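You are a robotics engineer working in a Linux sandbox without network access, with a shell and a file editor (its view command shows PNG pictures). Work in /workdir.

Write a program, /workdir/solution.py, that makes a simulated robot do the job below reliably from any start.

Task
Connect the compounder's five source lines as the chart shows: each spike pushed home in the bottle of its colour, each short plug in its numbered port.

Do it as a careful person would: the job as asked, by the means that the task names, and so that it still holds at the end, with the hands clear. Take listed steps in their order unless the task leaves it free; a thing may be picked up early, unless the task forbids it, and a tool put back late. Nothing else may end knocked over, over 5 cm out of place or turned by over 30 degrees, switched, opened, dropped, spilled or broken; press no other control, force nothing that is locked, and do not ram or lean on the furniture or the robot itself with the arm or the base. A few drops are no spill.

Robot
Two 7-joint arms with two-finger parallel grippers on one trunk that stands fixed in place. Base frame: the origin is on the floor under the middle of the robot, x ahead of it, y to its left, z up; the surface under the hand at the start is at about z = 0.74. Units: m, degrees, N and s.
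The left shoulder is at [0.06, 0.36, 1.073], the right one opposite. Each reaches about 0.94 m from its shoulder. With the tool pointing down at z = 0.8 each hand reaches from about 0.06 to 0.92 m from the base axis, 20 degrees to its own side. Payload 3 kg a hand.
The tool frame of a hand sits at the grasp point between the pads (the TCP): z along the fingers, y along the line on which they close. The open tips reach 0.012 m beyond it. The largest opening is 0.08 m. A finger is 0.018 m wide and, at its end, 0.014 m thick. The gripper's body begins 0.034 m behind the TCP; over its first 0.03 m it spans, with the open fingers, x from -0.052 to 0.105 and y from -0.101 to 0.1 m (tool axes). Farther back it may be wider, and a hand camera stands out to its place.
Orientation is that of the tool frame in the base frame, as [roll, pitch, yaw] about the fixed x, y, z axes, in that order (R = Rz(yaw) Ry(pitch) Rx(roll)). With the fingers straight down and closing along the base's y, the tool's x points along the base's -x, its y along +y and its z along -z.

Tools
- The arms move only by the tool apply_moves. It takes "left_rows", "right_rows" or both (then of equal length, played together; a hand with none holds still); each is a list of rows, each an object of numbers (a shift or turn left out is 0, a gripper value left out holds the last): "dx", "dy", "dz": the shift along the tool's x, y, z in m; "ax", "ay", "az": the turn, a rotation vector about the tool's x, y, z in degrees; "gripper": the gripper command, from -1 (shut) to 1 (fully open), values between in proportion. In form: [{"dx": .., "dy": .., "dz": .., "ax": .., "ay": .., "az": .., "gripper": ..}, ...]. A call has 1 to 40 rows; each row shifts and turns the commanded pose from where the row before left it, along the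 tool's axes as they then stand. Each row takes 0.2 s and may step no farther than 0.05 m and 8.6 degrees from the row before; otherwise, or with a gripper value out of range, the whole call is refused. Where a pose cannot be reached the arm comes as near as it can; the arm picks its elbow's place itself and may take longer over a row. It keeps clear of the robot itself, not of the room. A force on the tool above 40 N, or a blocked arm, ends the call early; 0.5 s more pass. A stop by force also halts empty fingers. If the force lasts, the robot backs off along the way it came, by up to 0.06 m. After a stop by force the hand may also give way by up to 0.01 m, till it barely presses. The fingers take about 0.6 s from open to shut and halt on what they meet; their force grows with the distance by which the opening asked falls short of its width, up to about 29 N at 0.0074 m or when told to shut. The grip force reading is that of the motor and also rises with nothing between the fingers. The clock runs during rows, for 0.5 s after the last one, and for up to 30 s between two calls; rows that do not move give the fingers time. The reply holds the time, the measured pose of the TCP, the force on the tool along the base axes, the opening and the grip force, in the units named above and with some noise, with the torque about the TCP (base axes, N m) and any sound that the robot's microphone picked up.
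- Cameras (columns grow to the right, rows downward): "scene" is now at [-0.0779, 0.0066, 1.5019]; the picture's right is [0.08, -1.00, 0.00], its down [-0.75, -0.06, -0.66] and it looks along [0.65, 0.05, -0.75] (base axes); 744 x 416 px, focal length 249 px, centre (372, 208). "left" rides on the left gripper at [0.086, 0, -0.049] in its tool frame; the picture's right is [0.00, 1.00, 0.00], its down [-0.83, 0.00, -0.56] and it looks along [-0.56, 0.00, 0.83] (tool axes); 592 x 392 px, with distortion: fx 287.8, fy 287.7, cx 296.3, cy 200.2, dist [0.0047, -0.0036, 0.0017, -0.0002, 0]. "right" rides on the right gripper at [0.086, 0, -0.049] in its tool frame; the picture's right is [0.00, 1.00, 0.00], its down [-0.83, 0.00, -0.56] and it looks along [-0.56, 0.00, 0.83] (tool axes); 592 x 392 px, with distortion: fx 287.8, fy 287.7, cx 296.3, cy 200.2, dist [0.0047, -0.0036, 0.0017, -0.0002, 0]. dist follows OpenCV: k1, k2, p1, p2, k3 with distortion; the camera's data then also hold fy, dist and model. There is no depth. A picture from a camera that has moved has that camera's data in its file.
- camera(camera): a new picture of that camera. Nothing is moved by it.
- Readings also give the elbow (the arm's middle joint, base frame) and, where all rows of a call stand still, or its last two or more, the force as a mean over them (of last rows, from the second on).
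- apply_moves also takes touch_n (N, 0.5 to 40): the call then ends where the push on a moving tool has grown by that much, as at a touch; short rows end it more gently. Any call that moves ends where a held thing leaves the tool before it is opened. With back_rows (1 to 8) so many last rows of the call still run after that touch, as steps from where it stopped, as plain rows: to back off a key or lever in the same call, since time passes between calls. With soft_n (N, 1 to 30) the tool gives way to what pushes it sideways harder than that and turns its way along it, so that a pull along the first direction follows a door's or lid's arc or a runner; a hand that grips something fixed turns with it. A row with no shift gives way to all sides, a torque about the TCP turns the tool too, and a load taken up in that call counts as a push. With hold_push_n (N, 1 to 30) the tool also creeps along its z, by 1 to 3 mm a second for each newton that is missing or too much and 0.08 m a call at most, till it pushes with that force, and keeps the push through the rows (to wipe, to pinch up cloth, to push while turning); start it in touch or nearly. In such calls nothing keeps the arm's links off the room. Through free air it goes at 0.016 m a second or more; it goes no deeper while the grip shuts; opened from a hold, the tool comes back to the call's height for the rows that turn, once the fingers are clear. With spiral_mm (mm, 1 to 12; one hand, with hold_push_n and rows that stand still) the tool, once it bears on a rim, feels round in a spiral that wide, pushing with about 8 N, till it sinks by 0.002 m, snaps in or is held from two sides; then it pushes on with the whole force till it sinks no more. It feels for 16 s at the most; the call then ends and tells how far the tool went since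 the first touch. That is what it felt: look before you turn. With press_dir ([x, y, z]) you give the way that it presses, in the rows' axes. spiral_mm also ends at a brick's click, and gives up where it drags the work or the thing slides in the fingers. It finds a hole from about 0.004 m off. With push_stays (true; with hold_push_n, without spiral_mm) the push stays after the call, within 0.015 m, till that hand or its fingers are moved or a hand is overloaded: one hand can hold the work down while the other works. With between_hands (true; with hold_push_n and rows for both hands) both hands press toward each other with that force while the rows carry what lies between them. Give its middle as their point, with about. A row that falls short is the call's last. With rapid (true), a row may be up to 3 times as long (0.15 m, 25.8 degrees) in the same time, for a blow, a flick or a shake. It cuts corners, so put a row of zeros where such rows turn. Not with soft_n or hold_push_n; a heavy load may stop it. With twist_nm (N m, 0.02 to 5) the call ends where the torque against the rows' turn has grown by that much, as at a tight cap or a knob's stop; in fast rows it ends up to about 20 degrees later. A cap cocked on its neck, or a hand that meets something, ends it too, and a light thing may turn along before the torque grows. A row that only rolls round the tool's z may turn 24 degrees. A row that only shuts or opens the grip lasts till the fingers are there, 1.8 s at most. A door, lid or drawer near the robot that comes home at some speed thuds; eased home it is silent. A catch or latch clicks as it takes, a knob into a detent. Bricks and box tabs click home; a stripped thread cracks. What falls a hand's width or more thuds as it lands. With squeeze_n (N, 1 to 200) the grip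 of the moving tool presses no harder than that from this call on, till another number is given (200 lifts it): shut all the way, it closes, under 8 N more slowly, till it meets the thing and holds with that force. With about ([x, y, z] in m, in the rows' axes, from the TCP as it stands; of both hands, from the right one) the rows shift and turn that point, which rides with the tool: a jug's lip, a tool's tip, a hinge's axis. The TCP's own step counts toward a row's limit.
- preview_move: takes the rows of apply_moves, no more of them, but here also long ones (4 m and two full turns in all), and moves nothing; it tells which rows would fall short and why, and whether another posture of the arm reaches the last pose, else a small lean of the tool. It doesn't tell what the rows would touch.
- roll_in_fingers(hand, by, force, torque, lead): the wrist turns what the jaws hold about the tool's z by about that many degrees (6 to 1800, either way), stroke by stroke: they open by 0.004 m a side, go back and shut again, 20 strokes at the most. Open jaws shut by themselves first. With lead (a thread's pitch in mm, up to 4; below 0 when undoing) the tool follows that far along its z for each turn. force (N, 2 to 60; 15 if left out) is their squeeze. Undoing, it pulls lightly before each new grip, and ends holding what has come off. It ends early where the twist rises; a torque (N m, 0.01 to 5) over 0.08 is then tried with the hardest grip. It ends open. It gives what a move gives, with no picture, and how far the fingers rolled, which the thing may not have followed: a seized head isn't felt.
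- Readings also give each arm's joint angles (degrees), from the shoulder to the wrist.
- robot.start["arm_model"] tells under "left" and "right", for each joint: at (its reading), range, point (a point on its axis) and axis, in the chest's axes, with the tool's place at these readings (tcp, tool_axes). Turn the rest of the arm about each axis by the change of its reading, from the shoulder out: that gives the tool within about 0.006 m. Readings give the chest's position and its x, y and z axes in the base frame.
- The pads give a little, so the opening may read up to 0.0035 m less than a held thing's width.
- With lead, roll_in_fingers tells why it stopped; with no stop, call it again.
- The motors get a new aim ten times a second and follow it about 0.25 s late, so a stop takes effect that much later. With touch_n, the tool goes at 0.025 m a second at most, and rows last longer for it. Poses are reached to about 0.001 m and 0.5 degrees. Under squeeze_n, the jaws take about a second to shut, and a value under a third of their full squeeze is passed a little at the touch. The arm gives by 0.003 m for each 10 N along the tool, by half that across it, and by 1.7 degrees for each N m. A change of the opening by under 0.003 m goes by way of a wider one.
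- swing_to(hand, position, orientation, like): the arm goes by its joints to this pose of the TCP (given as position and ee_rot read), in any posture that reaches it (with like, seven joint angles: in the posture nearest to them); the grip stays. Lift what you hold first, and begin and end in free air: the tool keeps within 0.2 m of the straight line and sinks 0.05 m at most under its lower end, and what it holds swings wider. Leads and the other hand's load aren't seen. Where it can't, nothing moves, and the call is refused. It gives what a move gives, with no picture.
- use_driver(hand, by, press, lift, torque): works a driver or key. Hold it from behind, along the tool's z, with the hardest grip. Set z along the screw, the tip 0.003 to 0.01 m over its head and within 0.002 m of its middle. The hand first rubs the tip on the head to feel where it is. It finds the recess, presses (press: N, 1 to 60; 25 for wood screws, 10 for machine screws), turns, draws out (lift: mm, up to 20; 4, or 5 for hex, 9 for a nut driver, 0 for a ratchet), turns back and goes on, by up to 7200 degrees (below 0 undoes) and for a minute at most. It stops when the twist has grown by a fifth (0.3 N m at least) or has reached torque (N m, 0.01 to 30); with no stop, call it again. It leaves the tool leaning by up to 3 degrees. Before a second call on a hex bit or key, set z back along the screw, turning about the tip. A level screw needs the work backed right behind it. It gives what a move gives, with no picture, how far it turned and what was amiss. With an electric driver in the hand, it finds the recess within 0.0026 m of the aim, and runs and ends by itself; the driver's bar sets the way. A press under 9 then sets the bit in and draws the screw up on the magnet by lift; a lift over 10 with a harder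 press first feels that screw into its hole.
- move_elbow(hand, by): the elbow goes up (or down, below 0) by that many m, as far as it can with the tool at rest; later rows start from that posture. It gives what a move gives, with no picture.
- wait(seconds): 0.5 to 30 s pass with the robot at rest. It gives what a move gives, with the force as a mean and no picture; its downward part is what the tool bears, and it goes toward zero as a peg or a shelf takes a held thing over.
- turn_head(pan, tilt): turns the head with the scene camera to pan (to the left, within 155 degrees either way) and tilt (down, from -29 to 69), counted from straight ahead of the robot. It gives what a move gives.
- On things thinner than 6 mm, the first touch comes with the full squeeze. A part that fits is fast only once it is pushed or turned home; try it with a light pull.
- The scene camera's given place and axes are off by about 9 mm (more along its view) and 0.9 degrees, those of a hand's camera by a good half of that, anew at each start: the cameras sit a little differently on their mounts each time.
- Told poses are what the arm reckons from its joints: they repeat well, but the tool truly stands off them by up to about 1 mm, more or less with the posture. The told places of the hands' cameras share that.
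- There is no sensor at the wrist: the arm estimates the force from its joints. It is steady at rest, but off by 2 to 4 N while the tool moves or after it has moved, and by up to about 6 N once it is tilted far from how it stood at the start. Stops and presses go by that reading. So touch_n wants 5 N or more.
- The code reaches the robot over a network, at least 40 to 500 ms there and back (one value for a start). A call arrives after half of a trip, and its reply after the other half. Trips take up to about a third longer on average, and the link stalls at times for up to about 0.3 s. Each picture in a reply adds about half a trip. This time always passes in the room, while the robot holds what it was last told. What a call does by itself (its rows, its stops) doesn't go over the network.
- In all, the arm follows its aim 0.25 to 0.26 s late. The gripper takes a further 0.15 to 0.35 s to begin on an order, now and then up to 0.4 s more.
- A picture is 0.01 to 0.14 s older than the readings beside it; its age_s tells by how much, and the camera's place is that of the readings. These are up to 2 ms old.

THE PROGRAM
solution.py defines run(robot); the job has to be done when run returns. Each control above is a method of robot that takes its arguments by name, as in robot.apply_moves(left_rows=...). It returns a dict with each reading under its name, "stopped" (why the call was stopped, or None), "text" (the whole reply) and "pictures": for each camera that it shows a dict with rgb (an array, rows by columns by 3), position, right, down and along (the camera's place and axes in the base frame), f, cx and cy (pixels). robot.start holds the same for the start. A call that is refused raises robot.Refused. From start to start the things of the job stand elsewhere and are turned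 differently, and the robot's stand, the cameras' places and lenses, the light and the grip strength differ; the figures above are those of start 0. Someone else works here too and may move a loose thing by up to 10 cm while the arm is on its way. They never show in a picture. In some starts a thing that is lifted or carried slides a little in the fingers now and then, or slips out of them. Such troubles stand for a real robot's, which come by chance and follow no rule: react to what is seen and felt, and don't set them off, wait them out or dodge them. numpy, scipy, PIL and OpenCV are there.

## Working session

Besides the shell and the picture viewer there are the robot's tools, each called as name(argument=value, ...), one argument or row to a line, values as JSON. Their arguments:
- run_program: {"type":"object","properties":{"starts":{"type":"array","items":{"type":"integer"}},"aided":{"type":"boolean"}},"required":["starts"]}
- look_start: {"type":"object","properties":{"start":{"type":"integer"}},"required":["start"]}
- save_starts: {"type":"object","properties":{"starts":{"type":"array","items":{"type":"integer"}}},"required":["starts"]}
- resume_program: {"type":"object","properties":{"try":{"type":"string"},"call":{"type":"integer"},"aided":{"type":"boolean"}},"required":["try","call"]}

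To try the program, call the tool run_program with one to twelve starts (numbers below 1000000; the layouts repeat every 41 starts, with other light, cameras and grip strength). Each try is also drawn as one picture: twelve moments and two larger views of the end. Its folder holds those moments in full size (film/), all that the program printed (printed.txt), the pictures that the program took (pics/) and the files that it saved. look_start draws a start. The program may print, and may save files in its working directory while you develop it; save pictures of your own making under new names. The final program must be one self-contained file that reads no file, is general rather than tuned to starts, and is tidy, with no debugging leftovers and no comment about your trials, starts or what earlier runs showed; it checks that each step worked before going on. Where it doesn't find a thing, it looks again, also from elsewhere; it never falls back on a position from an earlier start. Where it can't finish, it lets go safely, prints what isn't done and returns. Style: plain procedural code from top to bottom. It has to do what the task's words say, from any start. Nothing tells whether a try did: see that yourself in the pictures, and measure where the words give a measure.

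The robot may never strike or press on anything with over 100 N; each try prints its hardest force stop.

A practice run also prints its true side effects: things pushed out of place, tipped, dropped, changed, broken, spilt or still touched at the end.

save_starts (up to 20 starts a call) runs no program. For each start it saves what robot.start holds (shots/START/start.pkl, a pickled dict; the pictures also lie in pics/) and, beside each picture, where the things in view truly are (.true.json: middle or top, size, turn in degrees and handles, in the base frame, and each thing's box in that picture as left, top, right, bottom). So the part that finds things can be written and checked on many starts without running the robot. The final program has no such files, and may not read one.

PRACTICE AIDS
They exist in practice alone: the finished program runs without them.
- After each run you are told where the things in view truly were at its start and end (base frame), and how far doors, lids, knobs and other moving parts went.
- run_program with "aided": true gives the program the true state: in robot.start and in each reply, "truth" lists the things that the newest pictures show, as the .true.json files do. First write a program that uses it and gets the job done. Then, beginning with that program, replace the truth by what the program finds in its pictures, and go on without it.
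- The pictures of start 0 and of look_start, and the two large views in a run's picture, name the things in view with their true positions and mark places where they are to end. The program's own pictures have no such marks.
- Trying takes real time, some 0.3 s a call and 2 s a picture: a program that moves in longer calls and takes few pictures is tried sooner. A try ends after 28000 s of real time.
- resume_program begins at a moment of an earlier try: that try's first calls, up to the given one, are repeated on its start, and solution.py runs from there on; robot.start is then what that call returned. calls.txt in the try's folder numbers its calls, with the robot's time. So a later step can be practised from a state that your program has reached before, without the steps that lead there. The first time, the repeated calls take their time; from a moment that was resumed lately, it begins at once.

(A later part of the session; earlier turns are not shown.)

```bash
cd /workdir; cat src/a_base.py src/b_arm.py
```

```text
"""Connect the compounder's five source lines as its chart shows.

The program finds the compounder, reads the chart and the bottle caps, and
calibrates both hand cameras on the ports. It seats all plugs first, laying
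each spike end out on the free table, and then seats the spikes.
"""
import warnings
from contextlib import suppress

import cv2
import numpy as np
from scipy import ndimage
from scipy.optimize import least_squares
from scipy.sparse.csgraph import dijkstra, minimum_spanning_tree
from scipy.spatial import cKDTree
from scipy.spatial.distance import cdist
from scipy.spatial.transform import Rotation

HANDS = ("left", "right")
OTHER = {"left": "right", "right": "left"}
SIDE = {"left": 1, "right": -1}
UP = np.array([0.0, 0.0, 1.0])
TABLE = 0.74
FINGERTIP = 0.012           # how far the tips reach beyond the TCP
BACK = 0.78                 # from this x on stand the leaning charts
BOX_DROP = 0.042            # how far the box on a hand's body is from the TCP, away from the camera

# Heights of the TCP.
GRASP_Z = TABLE + FINGERTIP + 0.002
LOOK_Z = TABLE + 0.125      # for the last look before a grasp
HOVER_Z = TABLE + 0.22      # clears the bottles
TRAVEL_Z = TABLE + 0.32     # clears everything on the table
CARRY_Z = TABLE + 0.48      # a line that is held by its plug hangs free
PORT_VIEW = 0.06            # how far above a port's height the hand stops to look at it

# Joint angles, about, of an arm in front of the compounder with its fingers level and down.
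LEVEL_POSTURE = np.array([60.0, 60.0, -40.0, 95.0, -125.0, 43.0, 0.0])
DOWN_POSTURE = np.array([20.0, 0.0, 10.0, 120.0, 0.0, 50.0, 30.0])

# The compounder, measured from the middle of its front face.
PITCH = 0.057
PORT_Z = TABLE + 0.031
HOUSING_Z = TABLE + 0.062
CAP_Z = TABLE + 0.126
BOTTLE_DEPTH = 0.124
HOUSING_DEPTH = 0.09
UNIT_DEPTH = 0.16
UNIT_HALF_WIDTH = 0.15
SLOTS = np.arange(2, -3, -1) * PITCH        # ports and bottles, from left to right
PRINT_CELL = 0.00075        # of the view of the housing's top

# The lines. A connector's place is the middle of its coloured body.
LINE = 0.5
BODY = 0.027
CHAMFER = 0.0015            # of the body's edges
BROW = {"plug": 0.0055, "spike": 0.005}     # how far the edge of the body's front face is from its axis
FLANK = 0.0225              # how long the shaded side of a spike's body looks
AXIS_Z = {"plug": TABLE + 0.0065, "spike": TABLE + 0.0075}
WIDTH = {"plug": 0.015, "spike": 0.017}
TIP = {"plug": 0.0215, "spike": 0.0395}     # how far the pin's tip is ahead of the place
HOME = {"plug": 0.0124, "spike": 0.019}     # how far the place is from the face or the cap when home
GRIP_BACK = {"plug": 0.003, "spike": 0.0}   # how far behind the place the fingers hold it
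HELD_WIDTH = {"plug": (0.0095, 0.0165), "spike": (0.0115, 0.0185), "cable": (0.001, 0.009), "line": (0.001, 0.05)}
PUSH = {"plug": 18.0, "spike": 22.0}
HUES = {"red": 30.0, "yellow": 75.0, "green": 162.0, "blue": 247.0, "purple": 310.0}

# The map of the table: rows run along x, columns along y.
CELL = 0.002
MAP_ORIGIN = np.array([0.1, -0.9])
MAP_SHAPE = (500, 900)

state = {}


class Setback(Exception):
    """A step did not work out; the caller tidies up and tries again."""


# ---------------------------------------------------------------- geometry

def toward(yaw):
    """Level unit vector(s) for heading(s) in degrees."""
    angle = np.radians(yaw)
    return np.stack([np.cos(angle), np.sin(angle), np.zeros_like(angle)], -1)


def bearing(vector):
    return np.degrees(np.arctan2(vector[..., 1], vector[..., 0]))


def at_height(point, z):
    return np.asarray(point) * [1.0, 1.0, 0.0] + np.asarray(z)[..., None] * UP


def level_distance(first, second):
    return np.linalg.norm((first - second)[..., :2], axis=-1)


def angle_between(first, second):
    return np.abs((first - second + 180.0) % 360.0 - 180.0)


def tool(yaw, tilt=0.0):
    """Tool axes with the fingers down, leaning by tilt toward yaw, and the camera trailing."""
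    angles = np.stack(np.broadcast_arrays(yaw, 180.0 - np.asarray(tilt)), -1)
    return Rotation.from_euler("ZY", angles, degrees=True).as_matrix()


def level_tool(yaw):
    """Tool axes with the fingers level toward yaw and the camera on top."""
    return tool(yaw + 180.0, -90.0)


def in_base(frame, ahead, left, z):
    """Point(s) so far ahead and to the left of a frame on the table, which is (x, y, yaw)."""
    x, y, yaw = frame
    cos, sin = np.cos(np.radians(yaw)), np.sin(np.radians(yaw))
    return np.stack(np.broadcast_arrays(x + ahead * cos - left * sin, y + ahead * sin + left * cos, z), -1)


def in_frame(frame, points):
    """How far points lie ahead and to the left of a frame on the table."""
    x, y, yaw = frame
    cos, sin = np.cos(np.radians(yaw)), np.sin(np.radians(yaw))
    dx, dy = points[..., 0] - x, points[..., 1] - y
    return dx * cos + dy * sin, dy * cos - dx * sin


def frames(points, yaws):
    """A column of frames, to be used with a row of offsets or points."""
    return points[:, :1], points[:, 1:2], yaws[:, None]


def on_unit(depth, side, z):
    """Point(s) so far behind the compounder's face and to the left of its middle."""
    return in_base(state["unit"], depth, side, z)


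def gap_to_unit(points):
    depth, side = in_frame(state["unit"], points)
    return np.hypot(np.maximum(np.abs(depth - UNIT_DEPTH / 2) - UNIT_DEPTH / 2, 0.0),
                    np.maximum(np.abs(side) - UNIT_HALF_WIDTH, 0.0))


def port_of(colour, before=0.0):
    return on_unit(-before, SLOTS[state["chart"].index(colour)], PORT_Z)


def cap_of(colour):
    return on_unit(BOTTLE_DEPTH, SLOTS[state["bottles"].index(colour)], CAP_Z)


# ---------------------------------------------------------------- arm model

def forward(hand, angles):
    """TCP, tool axes, joint points and joint axes for each row of joint angles."""
    model = state["model"][hand]
    turn = np.tile(state["chest_axes"], (len(angles), 1, 1))
    shift = np.tile(state["chest"], (len(angles), 1))
    points, axes = [], []
    for i in range(7):
        axis, point = np.array(model["axis"][i]), np.array(model["point"][i])
        points.append(turn @ point + shift)
        axes.append(turn @ axis)
        joint = Rotation.from_rotvec(np.outer(angles[:, i] - model["at"][i], axis), degrees=True).as_matrix()
        shift = shift + np.einsum("nij,nj->ni", turn, point - joint @ point)
        turn = turn @ joint
    return (turn @ np.array(model["tcp"]) + shift, turn @ np.array(model["tool_axes"]).T,
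            np.stack(points, 1), np.stack(axes, 1))


def inverse(hand, position, orientation, seeds):
    """Joint angles near each seed, and their room to the joint limits (below 0: no solution)."""
    low, high = np.array(state["model"][hand]["range"]).T
    angles = np.clip(np.atleast_2d(seeds).astype(float), low, high)
    for _ in range(25):
        tcp, axes, points, joint_axes = forward(hand, angles)
        twist = Rotation.from_matrix(orientation @ axes.transpose(0, 2, 1)).as_rotvec()
        error = np.hstack([position - tcp, 0.3 * twist])
        jacobian = np.concatenate([np.cross(joint_axes, tcp[:, None] - points), 0.3 * joint_axes], 2)
        damped = jacobian.transpose(0, 2, 1) @ jacobian + 1e-4 * np.eye(6)
        change = (jacobian @ np.linalg.solve(damped, error[..., None]))[..., 0]
        change *= np.minimum(1.0, 0.4 / (np.abs(change).max(1, keepdims=True) + 1e-9))
        angles = np.clip(angles + np.degrees(change), low, high)
    solved = (np.linalg.norm(error, axis=1) < 5e-4) & (points[:, 3, 2] > TABLE + 0.28)
    return angles, np.where(solved, np.minimum(angles - low, high - angles).min(1), -1.0)


def shoulder(hand):
    return state["chest"] + [0.06, 0.36 * SIDE[hand], 0.0]


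def shoulder_bearing(hand, position):
    return bearing(position - shoulder(hand))


def wrist_turn(hand, position, yaw):
    """Reading of the last joint, about, for a hand that points down with this heading."""
    turn = SIDE[hand] * (yaw - shoulder_bearing(hand, position))
    return (turn + 225.0) % 360.0 - 225.0


def downward_posture(hand, positions, yaws, tilt=0.0):
    """Elbow-up joint angles for downward poses, and their room to the joint limits."""
    positions = np.atleast_2d(positions)
    yaws = np.broadcast_to(yaws, len(positions))
    seeds = np.tile([0.0, 20.0, 0.0, 100.0, 0.0, 55.0, 0.0], (len(positions), 1))
    seeds[:, 0] = -SIDE[hand] * shoulder_bearing(hand, positions)
    seeds[:, 6] = wrist_turn(hand, positions, yaws)
    return inverse(hand, positions, tool(yaws, tilt), seeds)


def within_reach(hand, positions, yaws, spare=0.0, spare_turn=0.0):
    """Whether a hand that points down reaches poses with ease, clear of the other arm, and with so much to spare."""
    stretch = np.hypot(level_distance(positions, shoulder(hand)) - 0.088, positions[..., 2] + 0.207 - shoulder(hand)[2])
    return ((np.abs(stretch - 0.494) < 0.222 - spare)
            & (level_distance(positions, shoulder(OTHER[hand])) > 0.26 + spare)
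            & (np.abs(wrist_turn(hand, positions, yaws) + 45.0) < 154.0 - spare_turn))


# ---------------------------------------------------------------- moving

def listen(reply):
    state["sounds"] += [line for line in reply.get("text", "").splitlines() if line.startswith("heard")]


def keep(reply):
    """Note a reply's readings and sounds."""
    state["reading"] = reply
    listen(reply)
    return reply


def heard(word, since):
    return any(word in line for line in state["sounds"][since:])


def pose(hand):
    reading = state["reading"]
    return (np.array(reading[hand + "_position"]),
            Rotation.from_euler("xyz", reading[hand + "_ee_rot"], degrees=True).as_matrix())


def heading(hand):
    """The way in which a connector points that a downward hand holds."""
    return bearing(pose(hand)[1][:, 1]) - 90.0


def opening(hand):
    return state["reading"][hand + "_opening"]


def joints(hand):
    return np.array(state["reading"][hand + "_joint angles"])


def send(hand, rows, **options):
    return keep(state["robot"].apply_moves(**{hand + "_rows": rows}, **options))


def gripper_value(width):
    return float(np.clip(width / 0.04 - 1.0, -1.0, 1.0))


def grip(hand, width):
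    """Open or close the fingers. True if nothing stopped the hand."""
    return not send(hand, [{"gripper": gripper_value(width)}])["stopped"]


def follow(hand, positions, orientations, width=None, **options):
    """Go through these poses, a row each. True if nothing stopped the hand."""
    position, orientation = pose(hand)
    rows = []
    for next_position, next_orientation in zip(positions, orientations):
        shift = orientation.T @ (next_position - position)
        turn = Rotation.from_matrix(orientation.T @ next_orientation).as_rotvec(degrees=True)
        rows.append(dict(zip(("dx", "dy", "dz", "ax", "ay", "az"), map(float, (*shift, *turn)))))
        position, orientation = next_position, next_orientation
    if width is not None:
        rows[0]["gripper"] = gripper_value(width)
    return not any(send(hand, rows[i:i + 40], **options)["stopped"] for i in range(0, len(rows), 40))


def slide(hand, goal, orientation=None, step=0.02, width=None, **options):
    """Go straight to a pose by the shortest turn. True if nothing stopped the hand."""
    position, now = pose(hand)
    turn = np.zeros(3) if orientation is None else Rotation.from_matrix(now.T @ orientation).as_rotvec()
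    count = int(max(np.linalg.norm(goal - position) / step, np.degrees(np.linalg.norm(turn)) / 7.0)) + 1
    shares = np.arange(1, count + 1)[:, None] / count
    return follow(hand, position + shares * (goal - position),
                  now @ Rotation.from_rotvec(shares * turn).as_matrix(), width, **options)


def check_arrival(hand, unstopped, goal, tolerance=0.012):
    if not unstopped:
        raise Setback(f"the {hand} hand was stopped on its way")
    if np.linalg.norm(pose(hand)[0] - goal) > tolerance:
        raise Setback(f"the {hand} hand fell short of its goal")


def move(hand, goal, orientation=None, step=0.02, width=None):
    check_arrival(hand, slide(hand, goal, orientation, step, width), goal)


def travel(hand, points, yaws, tilt=0.0, step=0.045, ramp=1, width=None):
    """Take a downward hand through points with these headings, turning the way that the wrist has room for.

    The speed builds up and dies down over ramp rows, which keeps a hanging line from swinging.
    """
    position, now = pose(hand)
    yaw_now = heading(hand)
    tilt_now = np.degrees(np.arctan2(now[:, 2] @ toward(yaw_now), -now[2, 2]))
    roll = Rotation.from_matrix(tool(yaw_now, tilt_now).T @ now).as_rotvec()
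    path = np.vstack([position, points])
    expected = (SIDE[hand] * np.diff(np.r_[joints(hand)[6], wrist_turn(hand, path[1:], yaws)])
                + np.diff(shoulder_bearing(hand, path)))
    swings = expected + (np.diff(np.r_[yaw_now, yaws]) - expected + 180.0) % 360.0 - 180.0
    lean = np.hypot(tilt - tilt_now, np.degrees(np.linalg.norm(roll))) / len(swings)
    rows = np.maximum(np.linalg.norm(np.diff(path, axis=0), axis=1) / step, np.hypot(swings, lean) / 7.0) + 1e-6
    count = int(rows.sum()) + 1
    shares = np.cumsum(np.convolve(np.ones(count), np.ones(ramp))) / (count * ramp)
    marks = np.r_[0.0, np.cumsum(rows)] / rows.sum()
    x, y, z, swing, share = (np.interp(shares, marks, values) for values in
                             (*path.T, np.r_[0.0, np.cumsum(swings)], np.linspace(0.0, 1.0, len(path))))
    orientations = (tool(yaw_now + swing, tilt_now + share * (tilt - tilt_now))
                    @ Rotation.from_rotvec(np.outer(1.0 - share, roll)).as_matrix())
    check_arrival(hand, follow(hand, np.stack([x, y, z], 1), orientations, width), path[-1])


def fly(hand, goal, yaw, **options):
    travel(hand, goal[None], np.array([yaw]), **options)


def rise(hand, z, step=0.04):
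    """Go straight up to a height, as far as the arm reaches."""
    position = pose(hand)[0]
    if position[2] < z - 0.005:
        slide(hand, at_height(position, z), step=step)


def change_posture(hand, goal, orientation, angles, stages=1):
    """Swing the arm to a pose in the given posture; more stages keep the TCP nearer the straight line."""
    start, start_angles = pose(hand)[0], joints(hand)
    for share in np.arange(1, stages + 1) / stages:
        position = start + share * (goal - start)
        like = start_angles + share * (angles - start_angles)
        axes = orientation if share == 1 else forward(hand, like[None])[1][0]
        like = inverse(hand, position, axes, like)[0][0]
        with warnings.catch_warnings():
            warnings.simplefilter("ignore")         # a level hand is a gimbal lock of these angles
            euler = Rotation.from_matrix(axes).as_euler("xyz", degrees=True)
        reply = keep(state["robot"].swing_to(hand=hand, position=position.tolist(),
                                             orientation=euler.tolist(), like=like.tolist()))
        check_arrival(hand, not reply["stopped"], position)


def elbow_drift(hand):
    """How far the upper arm has rolled; it wanders as the rows go by."""
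    return abs(joints(hand)[2])


def lift_elbow(hand, stages=2):
    """Bring the elbow back above a hand that points down, if it has wandered and the robot's body leaves room."""
    if elbow_drift(hand) > 30.0:
        position, yaw = pose(hand)[0], heading(hand)
        with suppress(state["robot"].Refused):
            change_posture(hand, position, tool(yaw), downward_posture(hand, position, yaw)[0][0], stages)


def park(hand):
    """Put a hand out of the way at its own side."""
    place = np.array([0.44, 0.74 * SIDE[hand], TRAVEL_Z + 0.04])
    if np.linalg.norm(pose(hand)[0] - place) > 0.02:
        rise(hand, TRAVEL_Z)
        fly(hand, place, 30.0 * SIDE[hand])
    lift_elbow(hand, stages=1)


def use(hand):
    """Go on with this hand: park the other, and take the compounder to be where this one measured it."""
    park(OTHER[hand])
    if elbow_drift(hand) > 60.0:
        park(hand)
    state["hand"] = hand
    state["unit"] = state["units"].get(hand, state["unit"])
```

```bash
cd /workdir; cat src/c_unit.py src/d_map.py
```

```text
# ---------------------------------------------------------------- pictures

def take(camera):
    """A new picture, with its colours balanced on its greys."""
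    reply = state["robot"].camera(camera=camera)
    listen(reply)
    return balanced(dict(reply["pictures"][camera], camera=camera))


def balanced(shot):
    image = np.asarray(shot["rgb"], np.float32)
    pixels = image[::4, ::4].reshape(-1, 3)
    pixels = pixels[pixels.mean(1) > 40.0]
    grey = np.median(pixels, 0)
    for _ in range(2):
        scaled = pixels / grey
        tint = np.ptp(scaled, axis=1) / scaled.mean(1)
        grey = np.median(pixels[tint <= np.median(tint)], 0)
    return dict(shot, image=image / grey)


def camera_pose(shot, mount=None):
    """Place and axes (right, down, along as columns) of the camera, corrected for how it sits on its mount."""
    mount = state["mount"][shot["camera"]] if mount is None else mount
    axes = np.array([shot["right"], shot["down"], shot["along"]]).T
    return np.array(shot["position"]) + axes @ mount[:3], axes @ Rotation.from_rotvec(mount[3:]).as_matrix()


def project(shot, points, mount=None):
    """Pixels (column, row) of points in the base frame."""
    place, axes = camera_pose(shot, mount)
    local = (points - place) @ axes
    depth = np.maximum(local[..., 2], 1e-3)
    x, y = np.clip(local[..., 0] / depth, -3.0, 3.0), np.clip(local[..., 1] / depth, -3.0, 3.0)
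    k1, k2, p1, p2, k3 = shot.get("dist", [0.0] * 5)
    r2 = np.minimum(x * x + y * y, 2.0)
    gain = 1.0 + r2 * (k1 + r2 * (k2 + r2 * k3))
    return np.stack([shot["f"] * (x * gain + 2 * p1 * x * y + p2 * (r2 + 2 * x * x)) + shot["cx"],
                     shot.get("fy", shot["f"]) * (y * gain + p1 * (r2 + 2 * y * y) + 2 * p2 * x * y) + shot["cy"]], -1)


def sample(image, pixels, outside=0.0):
    """Values of an image at an array of pixels (rows by columns by 2)."""
    return cv2.remap(image, pixels.astype(np.float32), None, cv2.INTER_LINEAR,
                     borderMode=cv2.BORDER_CONSTANT, borderValue=(outside,) * 4)


def chroma(image):
    """Strength and hue (degrees) of the colour of each pixel."""
    red, green, blue = np.moveaxis(image, -1, 0)
    light = image.mean(-1) + 0.15
    a, b = (red - green) * 0.866 / light, ((red + green) / 2 - blue) / light
    return np.hypot(a, b), np.degrees(np.arctan2(b, a))


def colour_maps(image, narrower_than=None):
    """For each colour of the lines, how strongly each pixel has it; on request only in narrow things."""
    strength, hue = chroma(image)
    if narrower_than:
        strength = cv2.morphologyEx(strength, cv2.MORPH_TOPHAT, np.ones((narrower_than,) * 2, np.uint8))
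    nearest = np.argmin([angle_between(hue, own) for own in HUES.values()], 0)
    return {colour: np.where(nearest == i, strength, 0.0).astype(np.float32) for i, colour in enumerate(HUES)}


# ---------------------------------------------------------------- compounder and chart

def search_unit(shot, xs, ys, yaws):
    """The pose on this grid where a picture looks most like the compounder, and how much."""
    light = np.log(cv2.GaussianBlur(shot["image"].mean(2), (0, 0), 0.8) + 0.05)
    strength = cv2.GaussianBlur(chroma(shot["image"])[0], (0, 0), 1.5)
    gaps = np.array([-2.45, -1.5, -0.5, 0.5, 1.5, 2.45]) * PITCH
    x, y = (grid.reshape(-1, 1) for grid in np.meshgrid(xs, ys))
    best = (-np.inf, None)
    for yaw in yaws:
        def at(image, depth, side, z):
            return sample(image, project(shot, in_base((x, y, yaw), depth, side, z)), -1.0)
        face = np.maximum(at(light, 0.0, gaps, PORT_Z - 0.016), at(light, 0.0, gaps, PORT_Z + 0.016))
        dark = face.mean(1)
        top = at(light, 0.014, gaps, HOUSING_Z) - face
        table = at(light, -0.02, gaps, TABLE) - face
        ends = at(light, 0.0, np.array([-1.0, 1.0]) * (UNIT_HALF_WIDTH + 0.03), PORT_Z - 0.016).min(1) - dark
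        rings = (at(light, 0.0, SLOTS + 0.006, PORT_Z) + at(light, 0.0, SLOTS - 0.006, PORT_Z)).mean(1) / 2 - dark
        bottles = np.minimum(at(strength, BOTTLE_DEPTH - 0.014, SLOTS, CAP_Z - 0.006), 0.5).mean(1)
        score = (np.minimum(top, 1.5).mean(1) + np.minimum(top.min(1), 1.0) + np.minimum(table, 1.0).mean(1)
                 + np.minimum(ends, 0.7) + 2.0 * np.minimum(rings, 1.0) + 2.0 * bottles)
        i = score.argmax()
        if score[i] > best[0]:
            best = (score[i], np.array([x[i, 0], y[i, 0], yaw]))
    return best


def find_ports(shot, search):
    """Pixels of the ports whose bright rings show within search of their places, by their number in the row."""
    cell, rim = 0.00025, 0.0115

    def grid(half):
        steps = np.arange(-round(half / cell), round(half / cell) + 1) * cell
        return np.meshgrid(steps, steps)
    radius = np.hypot(*grid(rim))
    ring = cv2.GaussianBlur(((radius > 0.0027) & (radius < 0.01)).astype(np.float32), (0, 0), 2.5)
    across, up = grid(rim + search)
    found = {}
    for number, side in enumerate(SLOTS):
        patch = sample(shot["image"].mean(2), project(shot, on_unit(0.0, side + across, PORT_Z + up)))
        match = cv2.matchTemplate(patch, ring, cv2.TM_CCOEFF_NORMED)
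        _, score, _, (i, j) = cv2.minMaxLoc(match)
        if score > 0.75 and 0 < min(i, j) and max(i, j) < len(match) - 1:
            found[number] = project(shot, on_unit(0.0, side + i * cell - search, PORT_Z + j * cell - search))
    return found


def colour_at(shot, colour, points):
    """How strongly a picture shows a colour at an array of points (rows by columns by 3)."""
    return colour_maps(sample(shot["image"], project(shot, points)))[colour]


def shows_seated(shot, colour, kind):
    """Whether a picture from the front shows a connector's body where it is when home."""
    if kind == "plug":
        axis = port_of(colour, np.array([0.003, 0.005, 0.007]))
    else:
        axis = cap_of(colour) + np.array([[0.013], [0.017], [0.021]]) * UP
    across = np.array([[-0.005], [0.0], [0.005]]) * toward(state["unit"][2] + 90.0)
    return colour_at(shot, colour, axis[:, None] + across).mean() > 0.12


def shows_face(shot):
    """Whether a picture shows the compounder's face where it is thought to be, by a port or a seated plug."""
    plugs = [end for end in state["seated"] if end[1] == "plug"]
    return bool(find_ports(shot, 0.004)) or any(shows_seated(shot, *end) for end in plugs)


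def depth_in_hand(shot, colour, kind):
    """How far beyond the TCP a held connector's axis lies, by the front edge of its body; it may have slid."""
    position, orientation = pose(shot["camera"])
    depth, across = np.meshgrid(np.arange(0.0, 0.02, 0.00025), [-0.002, 0.0, 0.002])
    edge = np.broadcast_arrays(CHAMFER - GRIP_BACK[kind] - BODY / 2, across, depth - BROW[kind])
    strength = colour_at(shot, colour, position + np.stack(edge, -1) @ orientation.T).mean(0)
    if strength.max() < 0.06:
        raise Setback(f"the {colour} {kind} does not show in the fingers")
    stretches = ndimage.label(strength > 0.3 * strength.max())[0]
    return depth[0, (stretches == stretches[strength.argmax()]).argmax()]


def pivot_in_hand(shot, colour, depth):
    """By how many degrees a held spike's tip has swung toward the hand, by where its body's shaded side ends."""
    position, orientation = pose(shot["camera"])
    pivots, across = np.meshgrid(np.arange(-25.0, 45.0, 0.5), np.linspace(-0.002, 0.002, 5))
    along, deeper, _ = np.moveaxis(FLANK * toward(pivots), -1, 0)
    edge = np.stack([CHAMFER - BODY / 2 + along, across, depth - BROW["spike"] + deeper], -1)
    image = sample(shot["image"], project(shot, position + edge @ orientation.T))
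    brightening = ndimage.gaussian_filter1d(np.log(image.max(2).mean(0) + 0.02), 3.0, order=1)
    strength = colour_maps(image)[colour].min(0)
    on_body = ndimage.minimum_filter1d(strength, 9) > 0.5 * np.median(strength)
    return pivots[0, (brightening * on_body).argmax()]


def spike_tip_depth(hand, colour):
    """How far beyond the TCP the tip of a held spike lies, if that is still fit to be pushed in."""
    shot = take(hand)
    depth = depth_in_hand(shot, colour, "spike")
    pivot = pivot_in_hand(shot, colour, depth)
    if not -22.0 < pivot < 11.0:
        raise Setback(f"the {colour} spike has turned in the fingers")
    return depth - (TIP["spike"] - BODY / 2) * np.sin(np.radians(max(pivot, 0.0)))


def look_at(hand, target, distance, yaw, tilt, width=None):
    """Point a hand's camera at a target from that distance and take a picture."""
    offset, along = state["lens"][hand]
    fly(hand, target - tool(yaw, tilt) @ (distance * along + offset), yaw, tilt=tilt, width=width)
    return take(hand)


def read_chart(shot):
    """Colours of the chart's rows from the top down, which is from port 1 on; None if they aren't clear."""
    cell = 0.002
    x, y, _ = on_unit(0.22, 0.0, 0.0)
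    side, z = np.meshgrid(np.arange(0.3, -0.3, -cell), np.arange(TABLE + 0.4, TABLE + 0.04, -cell))
    maps = colour_maps(sample(shot["image"], project(shot, in_base((x, y, 0.0), 0.0, side, z))))
    labels = {}
    for colour, strength in maps.items():
        block = cv2.GaussianBlur(cv2.blur(np.clip(strength - 0.1, 0.0, 0.3), (55, 13)), (0, 0), 1.5)
        if block.max() < 0.07:
            return None
        labels[colour] = np.array(np.unravel_index(block.argmax(), block.shape)) * cell
    order = sorted(labels, key=lambda colour: labels[colour][0])
    down, across = np.diff([labels[colour] for colour in order], axis=0).T
    stacked = down.min() > 0.6 * down.max() > 0.008 and np.abs(across).max() < 0.03
    return order if stacked else None


def find_unit_and_chart():
    """Roughly place the compounder and read the chart, with the head or else with a hand's camera."""
    def views():
        yield take("scene")
        for pan in (0.0, 12.0, -12.0):
            keep(state["robot"].turn_head(pan=pan, tilt=45.0))
            yield take("scene")
        for hand in HANDS:
            yield look_at(hand, np.array([0.75, 0.05 * SIDE[hand], CAP_Z]), 0.45, 0.0, 20.0)
            park(hand)
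    for shot in views():
        score, state["unit"] = search_unit(shot, np.arange(0.4, 0.85, 0.006), np.arange(-0.35, 0.35, 0.006),
                                           np.arange(-32.0, 33.0, 4.0))
        chart = read_chart(shot) if score > 4.3 else None
        if chart:
            return chart
    raise Setback("the compounder and its chart were not found")


def place_unit(shot):
    """Update the compounder's rough pose from a hand's picture. False if it doesn't show there."""
    unit = state["unit"]
    for span, steps, angle in ((0.1, 67, 6.0), (0.004, 9, 1.5)):
        shifts = np.linspace(-span, span, steps)
        score, unit = search_unit(shot, unit[0] + shifts, unit[1] + shifts, unit[2] + np.linspace(-angle, angle, 7))
    if score > 4.0:
        state["unit"] = unit
    return score > 4.0


def fit_mount(hand, sightings):
    """Fit a camera's mount and the compounder's pose to pictures of the ports; gives the misfit in pixels."""
    def misfit(values):
        errors = [project(shot, in_base(values[6:], 0.0, SLOTS[list(pixels)], PORT_Z), values[:6])
                  - list(pixels.values()) for shot, pixels in sightings if pixels]
        return np.concatenate([np.vstack(errors).ravel(), values[:3] / 0.015, values[3:6] / 0.025])
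    fit = least_squares(misfit, np.r_[state["mount"][hand], state["unit"]], loss="soft_l1",
                        x_scale=[0.001] * 8 + [0.1])
    state["mount"][hand], state["unit"] = fit.x[:6], fit.x[6:]
    return np.sqrt(np.mean(fit.fun ** 2))


def calibrate(hand):
    """Find how a hand's camera sits, and exactly where the compounder is. Gives the pictures taken."""
    use(hand)
    sightings = []
    views = [(0.0, 5.0, 0.28, 0.0), (-40.0, 10.0, 0.21, 0.0), (0.0, 24.0, 0.18, 0.0), (40.0, 10.0, 0.21, 0.0),
             (0.0, 24.0, 0.2, 0.08), (-25.0, 10.0, 0.24, 0.0), (25.0, 10.0, 0.24, 0.0), (0.0, 15.0, 0.22, 0.0)]
    for turn, tilt, distance, aim_above in views:
        shot = look_at(hand, on_unit(0.0, 0.0, PORT_Z + aim_above), distance, state["unit"][2] + turn, tilt)
        pixels = find_ports(shot, 0.018) if sightings or place_unit(shot) else {}
        if len(pixels) >= 3:
            sightings.append((shot, pixels))
            fit_mount(hand, sightings)
        if len(sightings) >= 5:
            sightings = [(shot, find_ports(shot, 0.004)) for shot, _ in sightings]
            if sum(len(pixels) for _, pixels in sightings) >= 15 and fit_mount(hand, sightings) < 1.0:
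                state["units"][hand] = state["unit"]
                state["print"][hand] = housing_print(sightings[0][0], state["unit"], 0.0)
                return [shot for shot, _ in sightings]
    raise Setback(f"the {hand} camera could not be calibrated on the ports")


def housing_print(shot, unit, margin, cell=PRINT_CELL):
    """The dark print on the housing's top, and a margin round it, as seen from above if the compounder stands so."""
    depth, side = ((np.arange(round((span + 2 * margin) / cell)) + 0.5) * cell - margin for span in (0.075, 0.282))
    patch = sample(shot["image"], project(shot, in_base(unit, depth[:, None] + 0.0045, side - 0.141, HOUSING_Z)))
    light = cv2.GaussianBlur(patch.max(2), (0, 0), 0.001 / cell)
    paper = cv2.morphologyEx(light, cv2.MORPH_CLOSE, np.ones((round(0.014 / cell) * 2 + 1,) * 2, np.uint8))
    ink = np.clip(1.0 - light / (paper + 0.01) - 0.1, 0.0, 0.5)
    return np.where((paper > 0.9) & (chroma(patch)[0] < 0.15), ink, 0.0).astype(np.float32)


def match_housing(shot, unit, margin, turns, cell):
    """How well the housing's print fits a picture at best, and the pose near unit at which it does."""
    scale = PRINT_CELL / cell
    known = cv2.resize(state["print"][shot["camera"]], None, fx=scale, fy=scale, interpolation=cv2.INTER_AREA)
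    best = (0.0, unit)
    for turn in turns:
        turned = unit + [0.0, 0.0, turn]
        patch = housing_print(shot, turned, margin, cell)
        patch[::8, ::8] += 0.02         # keeps the score low where there is no print at all
        _, score, _, (i, j) = cv2.minMaxLoc(cv2.matchTemplate(patch, known, cv2.TM_CCOEFF_NORMED))
        if score > best[0]:
            best = (score, in_base(turned, j * cell - margin, i * cell - margin, turned[2]))
    return best


def find_housing(shot):
    """The compounder's pose by the print on its top; None if a picture doesn't show all of that."""
    fine = (0.006, np.linspace(-2.0, 2.0, 9), PRINT_CELL)
    score, unit = match_housing(shot, state["unit"], *fine)
    if score < 0.75:
        rough = match_housing(shot, state["unit"], 0.12, np.arange(-30.0, 31.0, 2.5), 0.003)[1]
        score, unit = max((score, unit), match_housing(shot, rough, *fine), key=lambda match: match[0])
    corners = project(shot, in_base(unit, *np.meshgrid([0.01, 0.07], SLOTS[[0, -1]]), HOUSING_Z))
    return unit if score > 0.55 and np.all((corners > 0) & (corners < shot["image"].shape[1::-1])) else None


def front_view(hand, distance=0.3, turn=0.0):
    """A picture that shows the ports, the housing's top and the caps."""
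    return look_at(hand, on_unit(0.07, 0.0, HOUSING_Z + 0.02), distance, state["unit"][2] + turn, 10.0)


def read_bottles(shots):
    """Colours of the bottles from left to right, by their caps and labels."""
    side = SLOTS[:, None] + np.tile([-0.006, 0.0, 0.006], 2)
    points = on_unit(BOTTLE_DEPTH - np.repeat([0.013, 0.021], 3), side, CAP_Z - np.repeat([0.005, 0.04], 3))
    votes = sum(np.array([strength.sum(1) for strength in colour_maps(sample(shot["image"], project(shot, points)))
                         .values()]) for shot in shots)
    bottles = [list(HUES)[i] for i in votes.argmax(0)]
    if len(set(bottles)) < len(HUES):
        raise Setback("the bottles' colours could not be told apart")
    return bottles



# ---------------------------------------------------------------- map of the table

def new_map():
    x, y = np.meshgrid(np.arange(MAP_SHAPE[0]), np.arange(MAP_SHAPE[1]), indexing="ij")
    state.update(
        cells=np.stack([MAP_ORIGIN[0] + x * CELL, MAP_ORIGIN[1] + y * CELL, np.full(MAP_SHAPE, TABLE + 0.003)], -1),
        coloured={colour: np.zeros(MAP_SHAPE, bool) for colour in HUES},
        marked=np.ones(MAP_SHAPE, bool),        # anything but bare table, and all that has not been seen
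        tall=np.full(MAP_SHAPE, np.nan),        # 1 where all views agree on a dark thing as high as a hand's body
        on_table=np.ones(MAP_SHAPE, bool), shots=[], lines={})


def on_map(layer, points):
    """Values of a map layer at points; the map's border stands for all beyond it."""
    cells = np.clip(np.rint((points[..., :2] - MAP_ORIGIN) / CELL).astype(int), 0, np.subtract(MAP_SHAPE, 1))
    return layer[cells[..., 0], cells[..., 1]]


def distance_to(mask):
    return cv2.distanceTransform((~mask).astype(np.uint8), cv2.DIST_L2, cv2.DIST_MASK_5) * CELL


def broad(mask, cells):
    """The parts of a mask that are at least so many cells wide."""
    return cv2.morphologyEx(mask.astype(np.uint8), cv2.MORPH_OPEN, np.ones((cells, cells), np.uint8)) > 0


def table_in_view(hand, shot):
    """1 for the pixels that may show the table, 0 for those of the fingers and the compounder."""
    free = np.zeros(shot["image"].shape[:2], np.float32)
    free[3:-3, 3:-3] = 1.0
    position, orientation = pose(hand)
    gap = opening(hand) / 2 - 0.004
    tips = np.array([[0.011, side, FINGERTIP + 0.002] for side in (-gap, gap)])
    (first, row), (last, _) = project(shot, position + tips @ orientation.T).astype(int)
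    free[row:, :first] = free[row:, last:] = 0.0
    for depths, half_width, top in (((-0.001, HOUSING_DEPTH), UNIT_HALF_WIDTH, HOUSING_Z),
                                    ((HOUSING_DEPTH, UNIT_DEPTH - 0.01), UNIT_HALF_WIDTH - 0.01, CAP_Z + 0.003)):
        corners = on_unit(*np.meshgrid(depths, [-half_width, half_width], [TABLE, top])).reshape(-1, 3)
        cv2.fillConvexPoly(free, cv2.convexHull(np.rint(project(shot, corners)).astype(np.int32)), 0.0)
    return free


def absorb(hand, shot):
    """Enter what the picture that a hand has just taken shows of the table into the map."""
    def in_view(points):
        pixels, offsets = project(shot, points), points - camera_pose(shot)[0]
        steep = np.hypot(offsets[..., 0], offsets[..., 1]) < -1.4 * offsets[..., 2]
        return pixels, steep & (sample(table_in_view(hand, shot), pixels) > 0.99)
    pixels, seen = in_view(state["cells"])
    smooth = cv2.GaussianBlur(shot["image"], (0, 0), 0.7)
    for colour, strength in colour_maps(sample(smooth, pixels), narrower_than=15).items():
        coloured = strength > np.maximum(0.12, 0.45 * cv2.dilate(strength, np.ones((5, 5), np.uint8)))
        state["coloured"][colour][seen] = coloured[seen]
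    light = np.log(cv2.GaussianBlur(shot["image"].mean(2), (0, 0), 1.4) + 0.05)
    marked = (np.hypot(*np.gradient(light)) > 0.04) | (chroma(cv2.blur(smooth, (3, 3)))[0] > 0.09)
    state["marked"][seen] = (sample(marked.astype(np.float32), pixels) > 0.5)[seen]
    state["shots"] = [dict(shot, margin=distance_to(~seen))] + state["shots"][:11]
    pixels, seen = in_view(state["cells"] + 0.055 * UP)
    dark = cv2.erode(sample(smooth.max(2), pixels, 1.0), np.ones((3, 3), np.uint8)) < 0.58
    state["tall"][seen] = np.fmin(state["tall"], dark)[seen]


def find_table_edge():
    """Fit the table's near edge to the first marks on the way from the free table to the robot."""
    x, y = state["cells"][..., 0], state["cells"][..., 1]
    columns = np.abs(y[0]) < 0.4
    edge = np.where(state["marked"] & (x < 0.36), x, 0.0).max(0)[columns]
    fit = least_squares(lambda line: line[0] + line[1] * y[0, columns] - edge, [np.median(edge), 0.0],
                        loss="cauchy", f_scale=0.004)
    state["on_table"] = x > fit.x[0] + fit.x[1] * y + 0.012


def follow_cable(points):
    """Distance along a cable for each of its points, and the middles of the gaps in it."""
    distances = cdist(points, points)
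    links = minimum_spanning_tree(distances).toarray()
    graph = np.where(distances < 0.0065, distances, links)
    end = dijkstra(graph, directed=False, indices=0).argmax()
    first, second = np.nonzero(links > 0.003)
    return dijkstra(graph, directed=False, indices=end), (points[first] + points[second]) / 2


def fit_connector(shot, colour, near):
    """Kind, place and heading of a connector that lies near a point of a picture, or None."""
    cell, half = 0.0005, 0.05
    steps = np.arange(-half, half, cell)
    dx, dy = np.meshgrid(steps, steps)
    origin = at_height(near, AXIS_Z["spike"])
    patch = sample(shot["image"], project(shot, origin + np.stack([dx, dy, 0.0 * dx], -1)))
    strength = cv2.GaussianBlur(colour_maps(patch)[colour], (0, 0), 1.2)
    strength = np.minimum(strength, 0.8 * np.percentile(strength[80:120, 80:120], 75))

    def values(image, poses, ahead, left):
        points = in_base(frames(poses, poses[:, 2]), ahead.ravel(), left.ravel(), 0.0)
        return sample(image, (points[..., :2] + half) / cell)
    ahead, left = np.meshgrid(np.arange(-0.028, 0.021, 0.001), np.arange(-0.012, 0.0121, 0.001))
    half_width = np.select([ahead > BODY / 2, ahead > -BODY / 2, ahead > -BODY / 2 - 0.008], [-1.0, 0.008, 0.0035], 0.002)
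    template = cv2.GaussianBlur(np.clip((half_width - np.abs(left)) / 0.001 + 0.5, 0.0, 1.0), (0, 0), 0.8).ravel()
    template = (template - template.mean()) / np.linalg.norm(template - template.mean())
    best = np.zeros(3)
    for shift, turn, turns in ((0.005, 172.5, 24), (0.002, 9.0, 7), (0.0007, 3.0, 7)):
        shifts = np.linspace(-shift, shift, 5)
        poses = best + np.stack(np.meshgrid(shifts, shifts, np.linspace(-turn, turn, turns)), -1).reshape(-1, 3)
        found = values(strength, poses, ahead, left)
        found -= found.mean(1, keepdims=True)
        scores = found @ template / (np.linalg.norm(found, axis=1) + 1e-6)
        best = poses[scores.argmax()]
    if scores.max() < 0.85:
        return None

    def brightness(aheads, lefts):
        return values(patch.min(2), best[None], *np.meshgrid(aheads, lefts)).reshape(len(lefts), -1)
    flange = np.median(brightness([0.0165, 0.018, 0.0195], np.linspace(-0.007, 0.007, 29)), 0)
    pin = brightness(np.linspace(0.026, 0.034, 5), np.linspace(-0.004, 0.004, 17)).max(0)
    table = brightness([0.02, 0.025, 0.03, 0.035], [-0.013, 0.013])
    white = (np.median(flange) + np.median(pin)) / 2 / np.median(table)
    return "spike" if white > 1.11 else "plug", origin + [best[0], best[1], 0.0], best[2]


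def trace(colour):
    """The longest thin thing of a colour on the map, with the connectors that can be made out; or None."""
    mask = state["coloured"][colour] & state["on_table"]
    hidden = (gap_to_unit(state["cells"]) < 0.012) & (anchor_of(colour) is None)
    bridged = distance_to(mask) < np.select([hidden, state["marked"]], [0.07, 0.022], 0.008)
    groups = cv2.connectedComponents(bridged.astype(np.uint8))[1]
    line = None
    for group, size in enumerate(np.bincount(groups[mask])):
        cells = mask & (groups == group) if 120 < size < 2200 else None
        if cells is not None and state["cells"][cells][:, 0].min() < BACK + 0.04:
            along, gaps = follow_cable(state["cells"][cells])
            if along.max() > max(0.12, size * CELL ** 2 / 0.02, line["along"].max() if line else 0.0):
                line = dict(mask=cells, points=state["cells"][cells], along=along, gaps=gaps, thick=[], ends={})
    if line is None:
        return None
    bulk = cv2.GaussianBlur(line["mask"].astype(np.float32), (0, 0), 2.7)[line["mask"]]
    while bulk.max() > 0.62 and len(line["thick"]) < 4:
        near = line["points"][bulk.argmax()]
        bulk[level_distance(line["points"], near) < 0.019] = 0.0
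        line["thick"].append(near)
        shot = next((shot for shot in state["shots"] if on_map(shot["margin"], near) > 0.03), None)
        connector = shot and fit_connector(shot, colour, near)
        if connector:
            line["ends"].setdefault(connector[0], connector[1:])
    return line


def reach_of(line, exact=False):
    """The cells in which a line, its shadow or the white part of its spike may leave marks."""
    cells = distance_to(line["mask"]) < 0.015
    known = line["ends"].values() if exact else []
    for place, yaw in known:
        ahead, left = in_frame((*place[:2], yaw), state["cells"])
        cells |= np.hypot(ahead - np.clip(ahead, 0.0, TIP["spike"]), left) < 0.02
    for near in line["thick"]:
        if all(level_distance(place, near) > 0.02 for place, _ in known):
            cells |= level_distance(state["cells"], near) < 0.05
    return cells


def read_map():
    """Trace the lines on the map; all other marks are obstacles."""
    state["lines"] = {colour: line for colour in HUES if (line := trace(colour))}
    obstacles = state["marked"] & state["on_table"]
    for line in state["lines"].values():
        obstacles &= ~reach_of(line, exact=True)
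    state["edge_room"] = distance_to(~state["on_table"])
    tall = broad((state["tall"] == 1.0) & (state["edge_room"] > 0.05) & (gap_to_unit(state["cells"]) > 0.07), 9)
    obstacles = broad(obstacles, 2) | tall
    depth, side = in_frame(state["unit"], state["cells"])
    obstacles[(depth > -0.016) & (depth < UNIT_DEPTH + 0.016) & (np.abs(side) < UNIT_HALF_WIDTH + 0.016)] = False
    obstacles |= np.logical_or.accumulate(obstacles & (state["cells"][..., 0] > BACK), 0)
    obstacles |= (depth > 0.0) & (depth < HOUSING_DEPTH) & (np.abs(side) < UNIT_HALF_WIDTH)
    obstacles |= np.hypot(depth - BOTTLE_DEPTH, side - np.clip(side, SLOTS[-1], SLOTS[0])) < PITCH / 2
    state["room"], state["tall_room"] = distance_to(obstacles), distance_to(tall)


def forget(colour):
    """Take a line off the map, as it is about to move."""
    line = state["lines"].pop(colour, None)
    if line:
        state["marked"] &= ~reach_of(line)
        state["coloured"][colour] &= ~reach_of(line)


def survey(hand, target):
    """Look down on a part of the table and bring the map up to date."""
    offset, along = state["lens"][hand]
    tilts = np.arange(-30.0, 16.0, 5.0)
    places = target - tool(0.0, tilts) @ (0.4 * along + offset)
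    if level_distance(target, shoulder(hand)) > 0.72:
        hand = "left" if target[1] > 0.0 else "right"
    usable = downward_posture(hand, places, 0.0, tilts)[1] > 10.0
    use(hand)
    rise(hand, HOVER_Z)
    absorb(hand, look_at(hand, target, 0.4, 0.0, tilts[usable.argmax()], width=0.08))
    read_map()


def survey_round(colour):
    """Fill in the map round a line's connectors, where the fingers have hidden it so far."""
    line = state["lines"][colour]
    x, y, _ = np.mean(line["thick"] or line["points"], 0)
    for ahead in (0.0, 0.08):
        survey(HANDS[int(y < 0.0)], np.array([min(x + ahead, 0.88), y, TABLE]))


def survey_side(hand):
    """Look at the table beside the compounder and in front of it, on a hand's own side."""
    middle = state["unit"][1]
    survey(hand, np.array([0.68, middle + 0.31 * SIDE[hand], TABLE]))
    survey(hand, np.array([0.38, middle + 0.22 * SIDE[hand], TABLE]))


def survey_table():
    for hand in sorted(HANDS, key=lambda hand: hand != state["hand"]):
        survey_side(hand)
```

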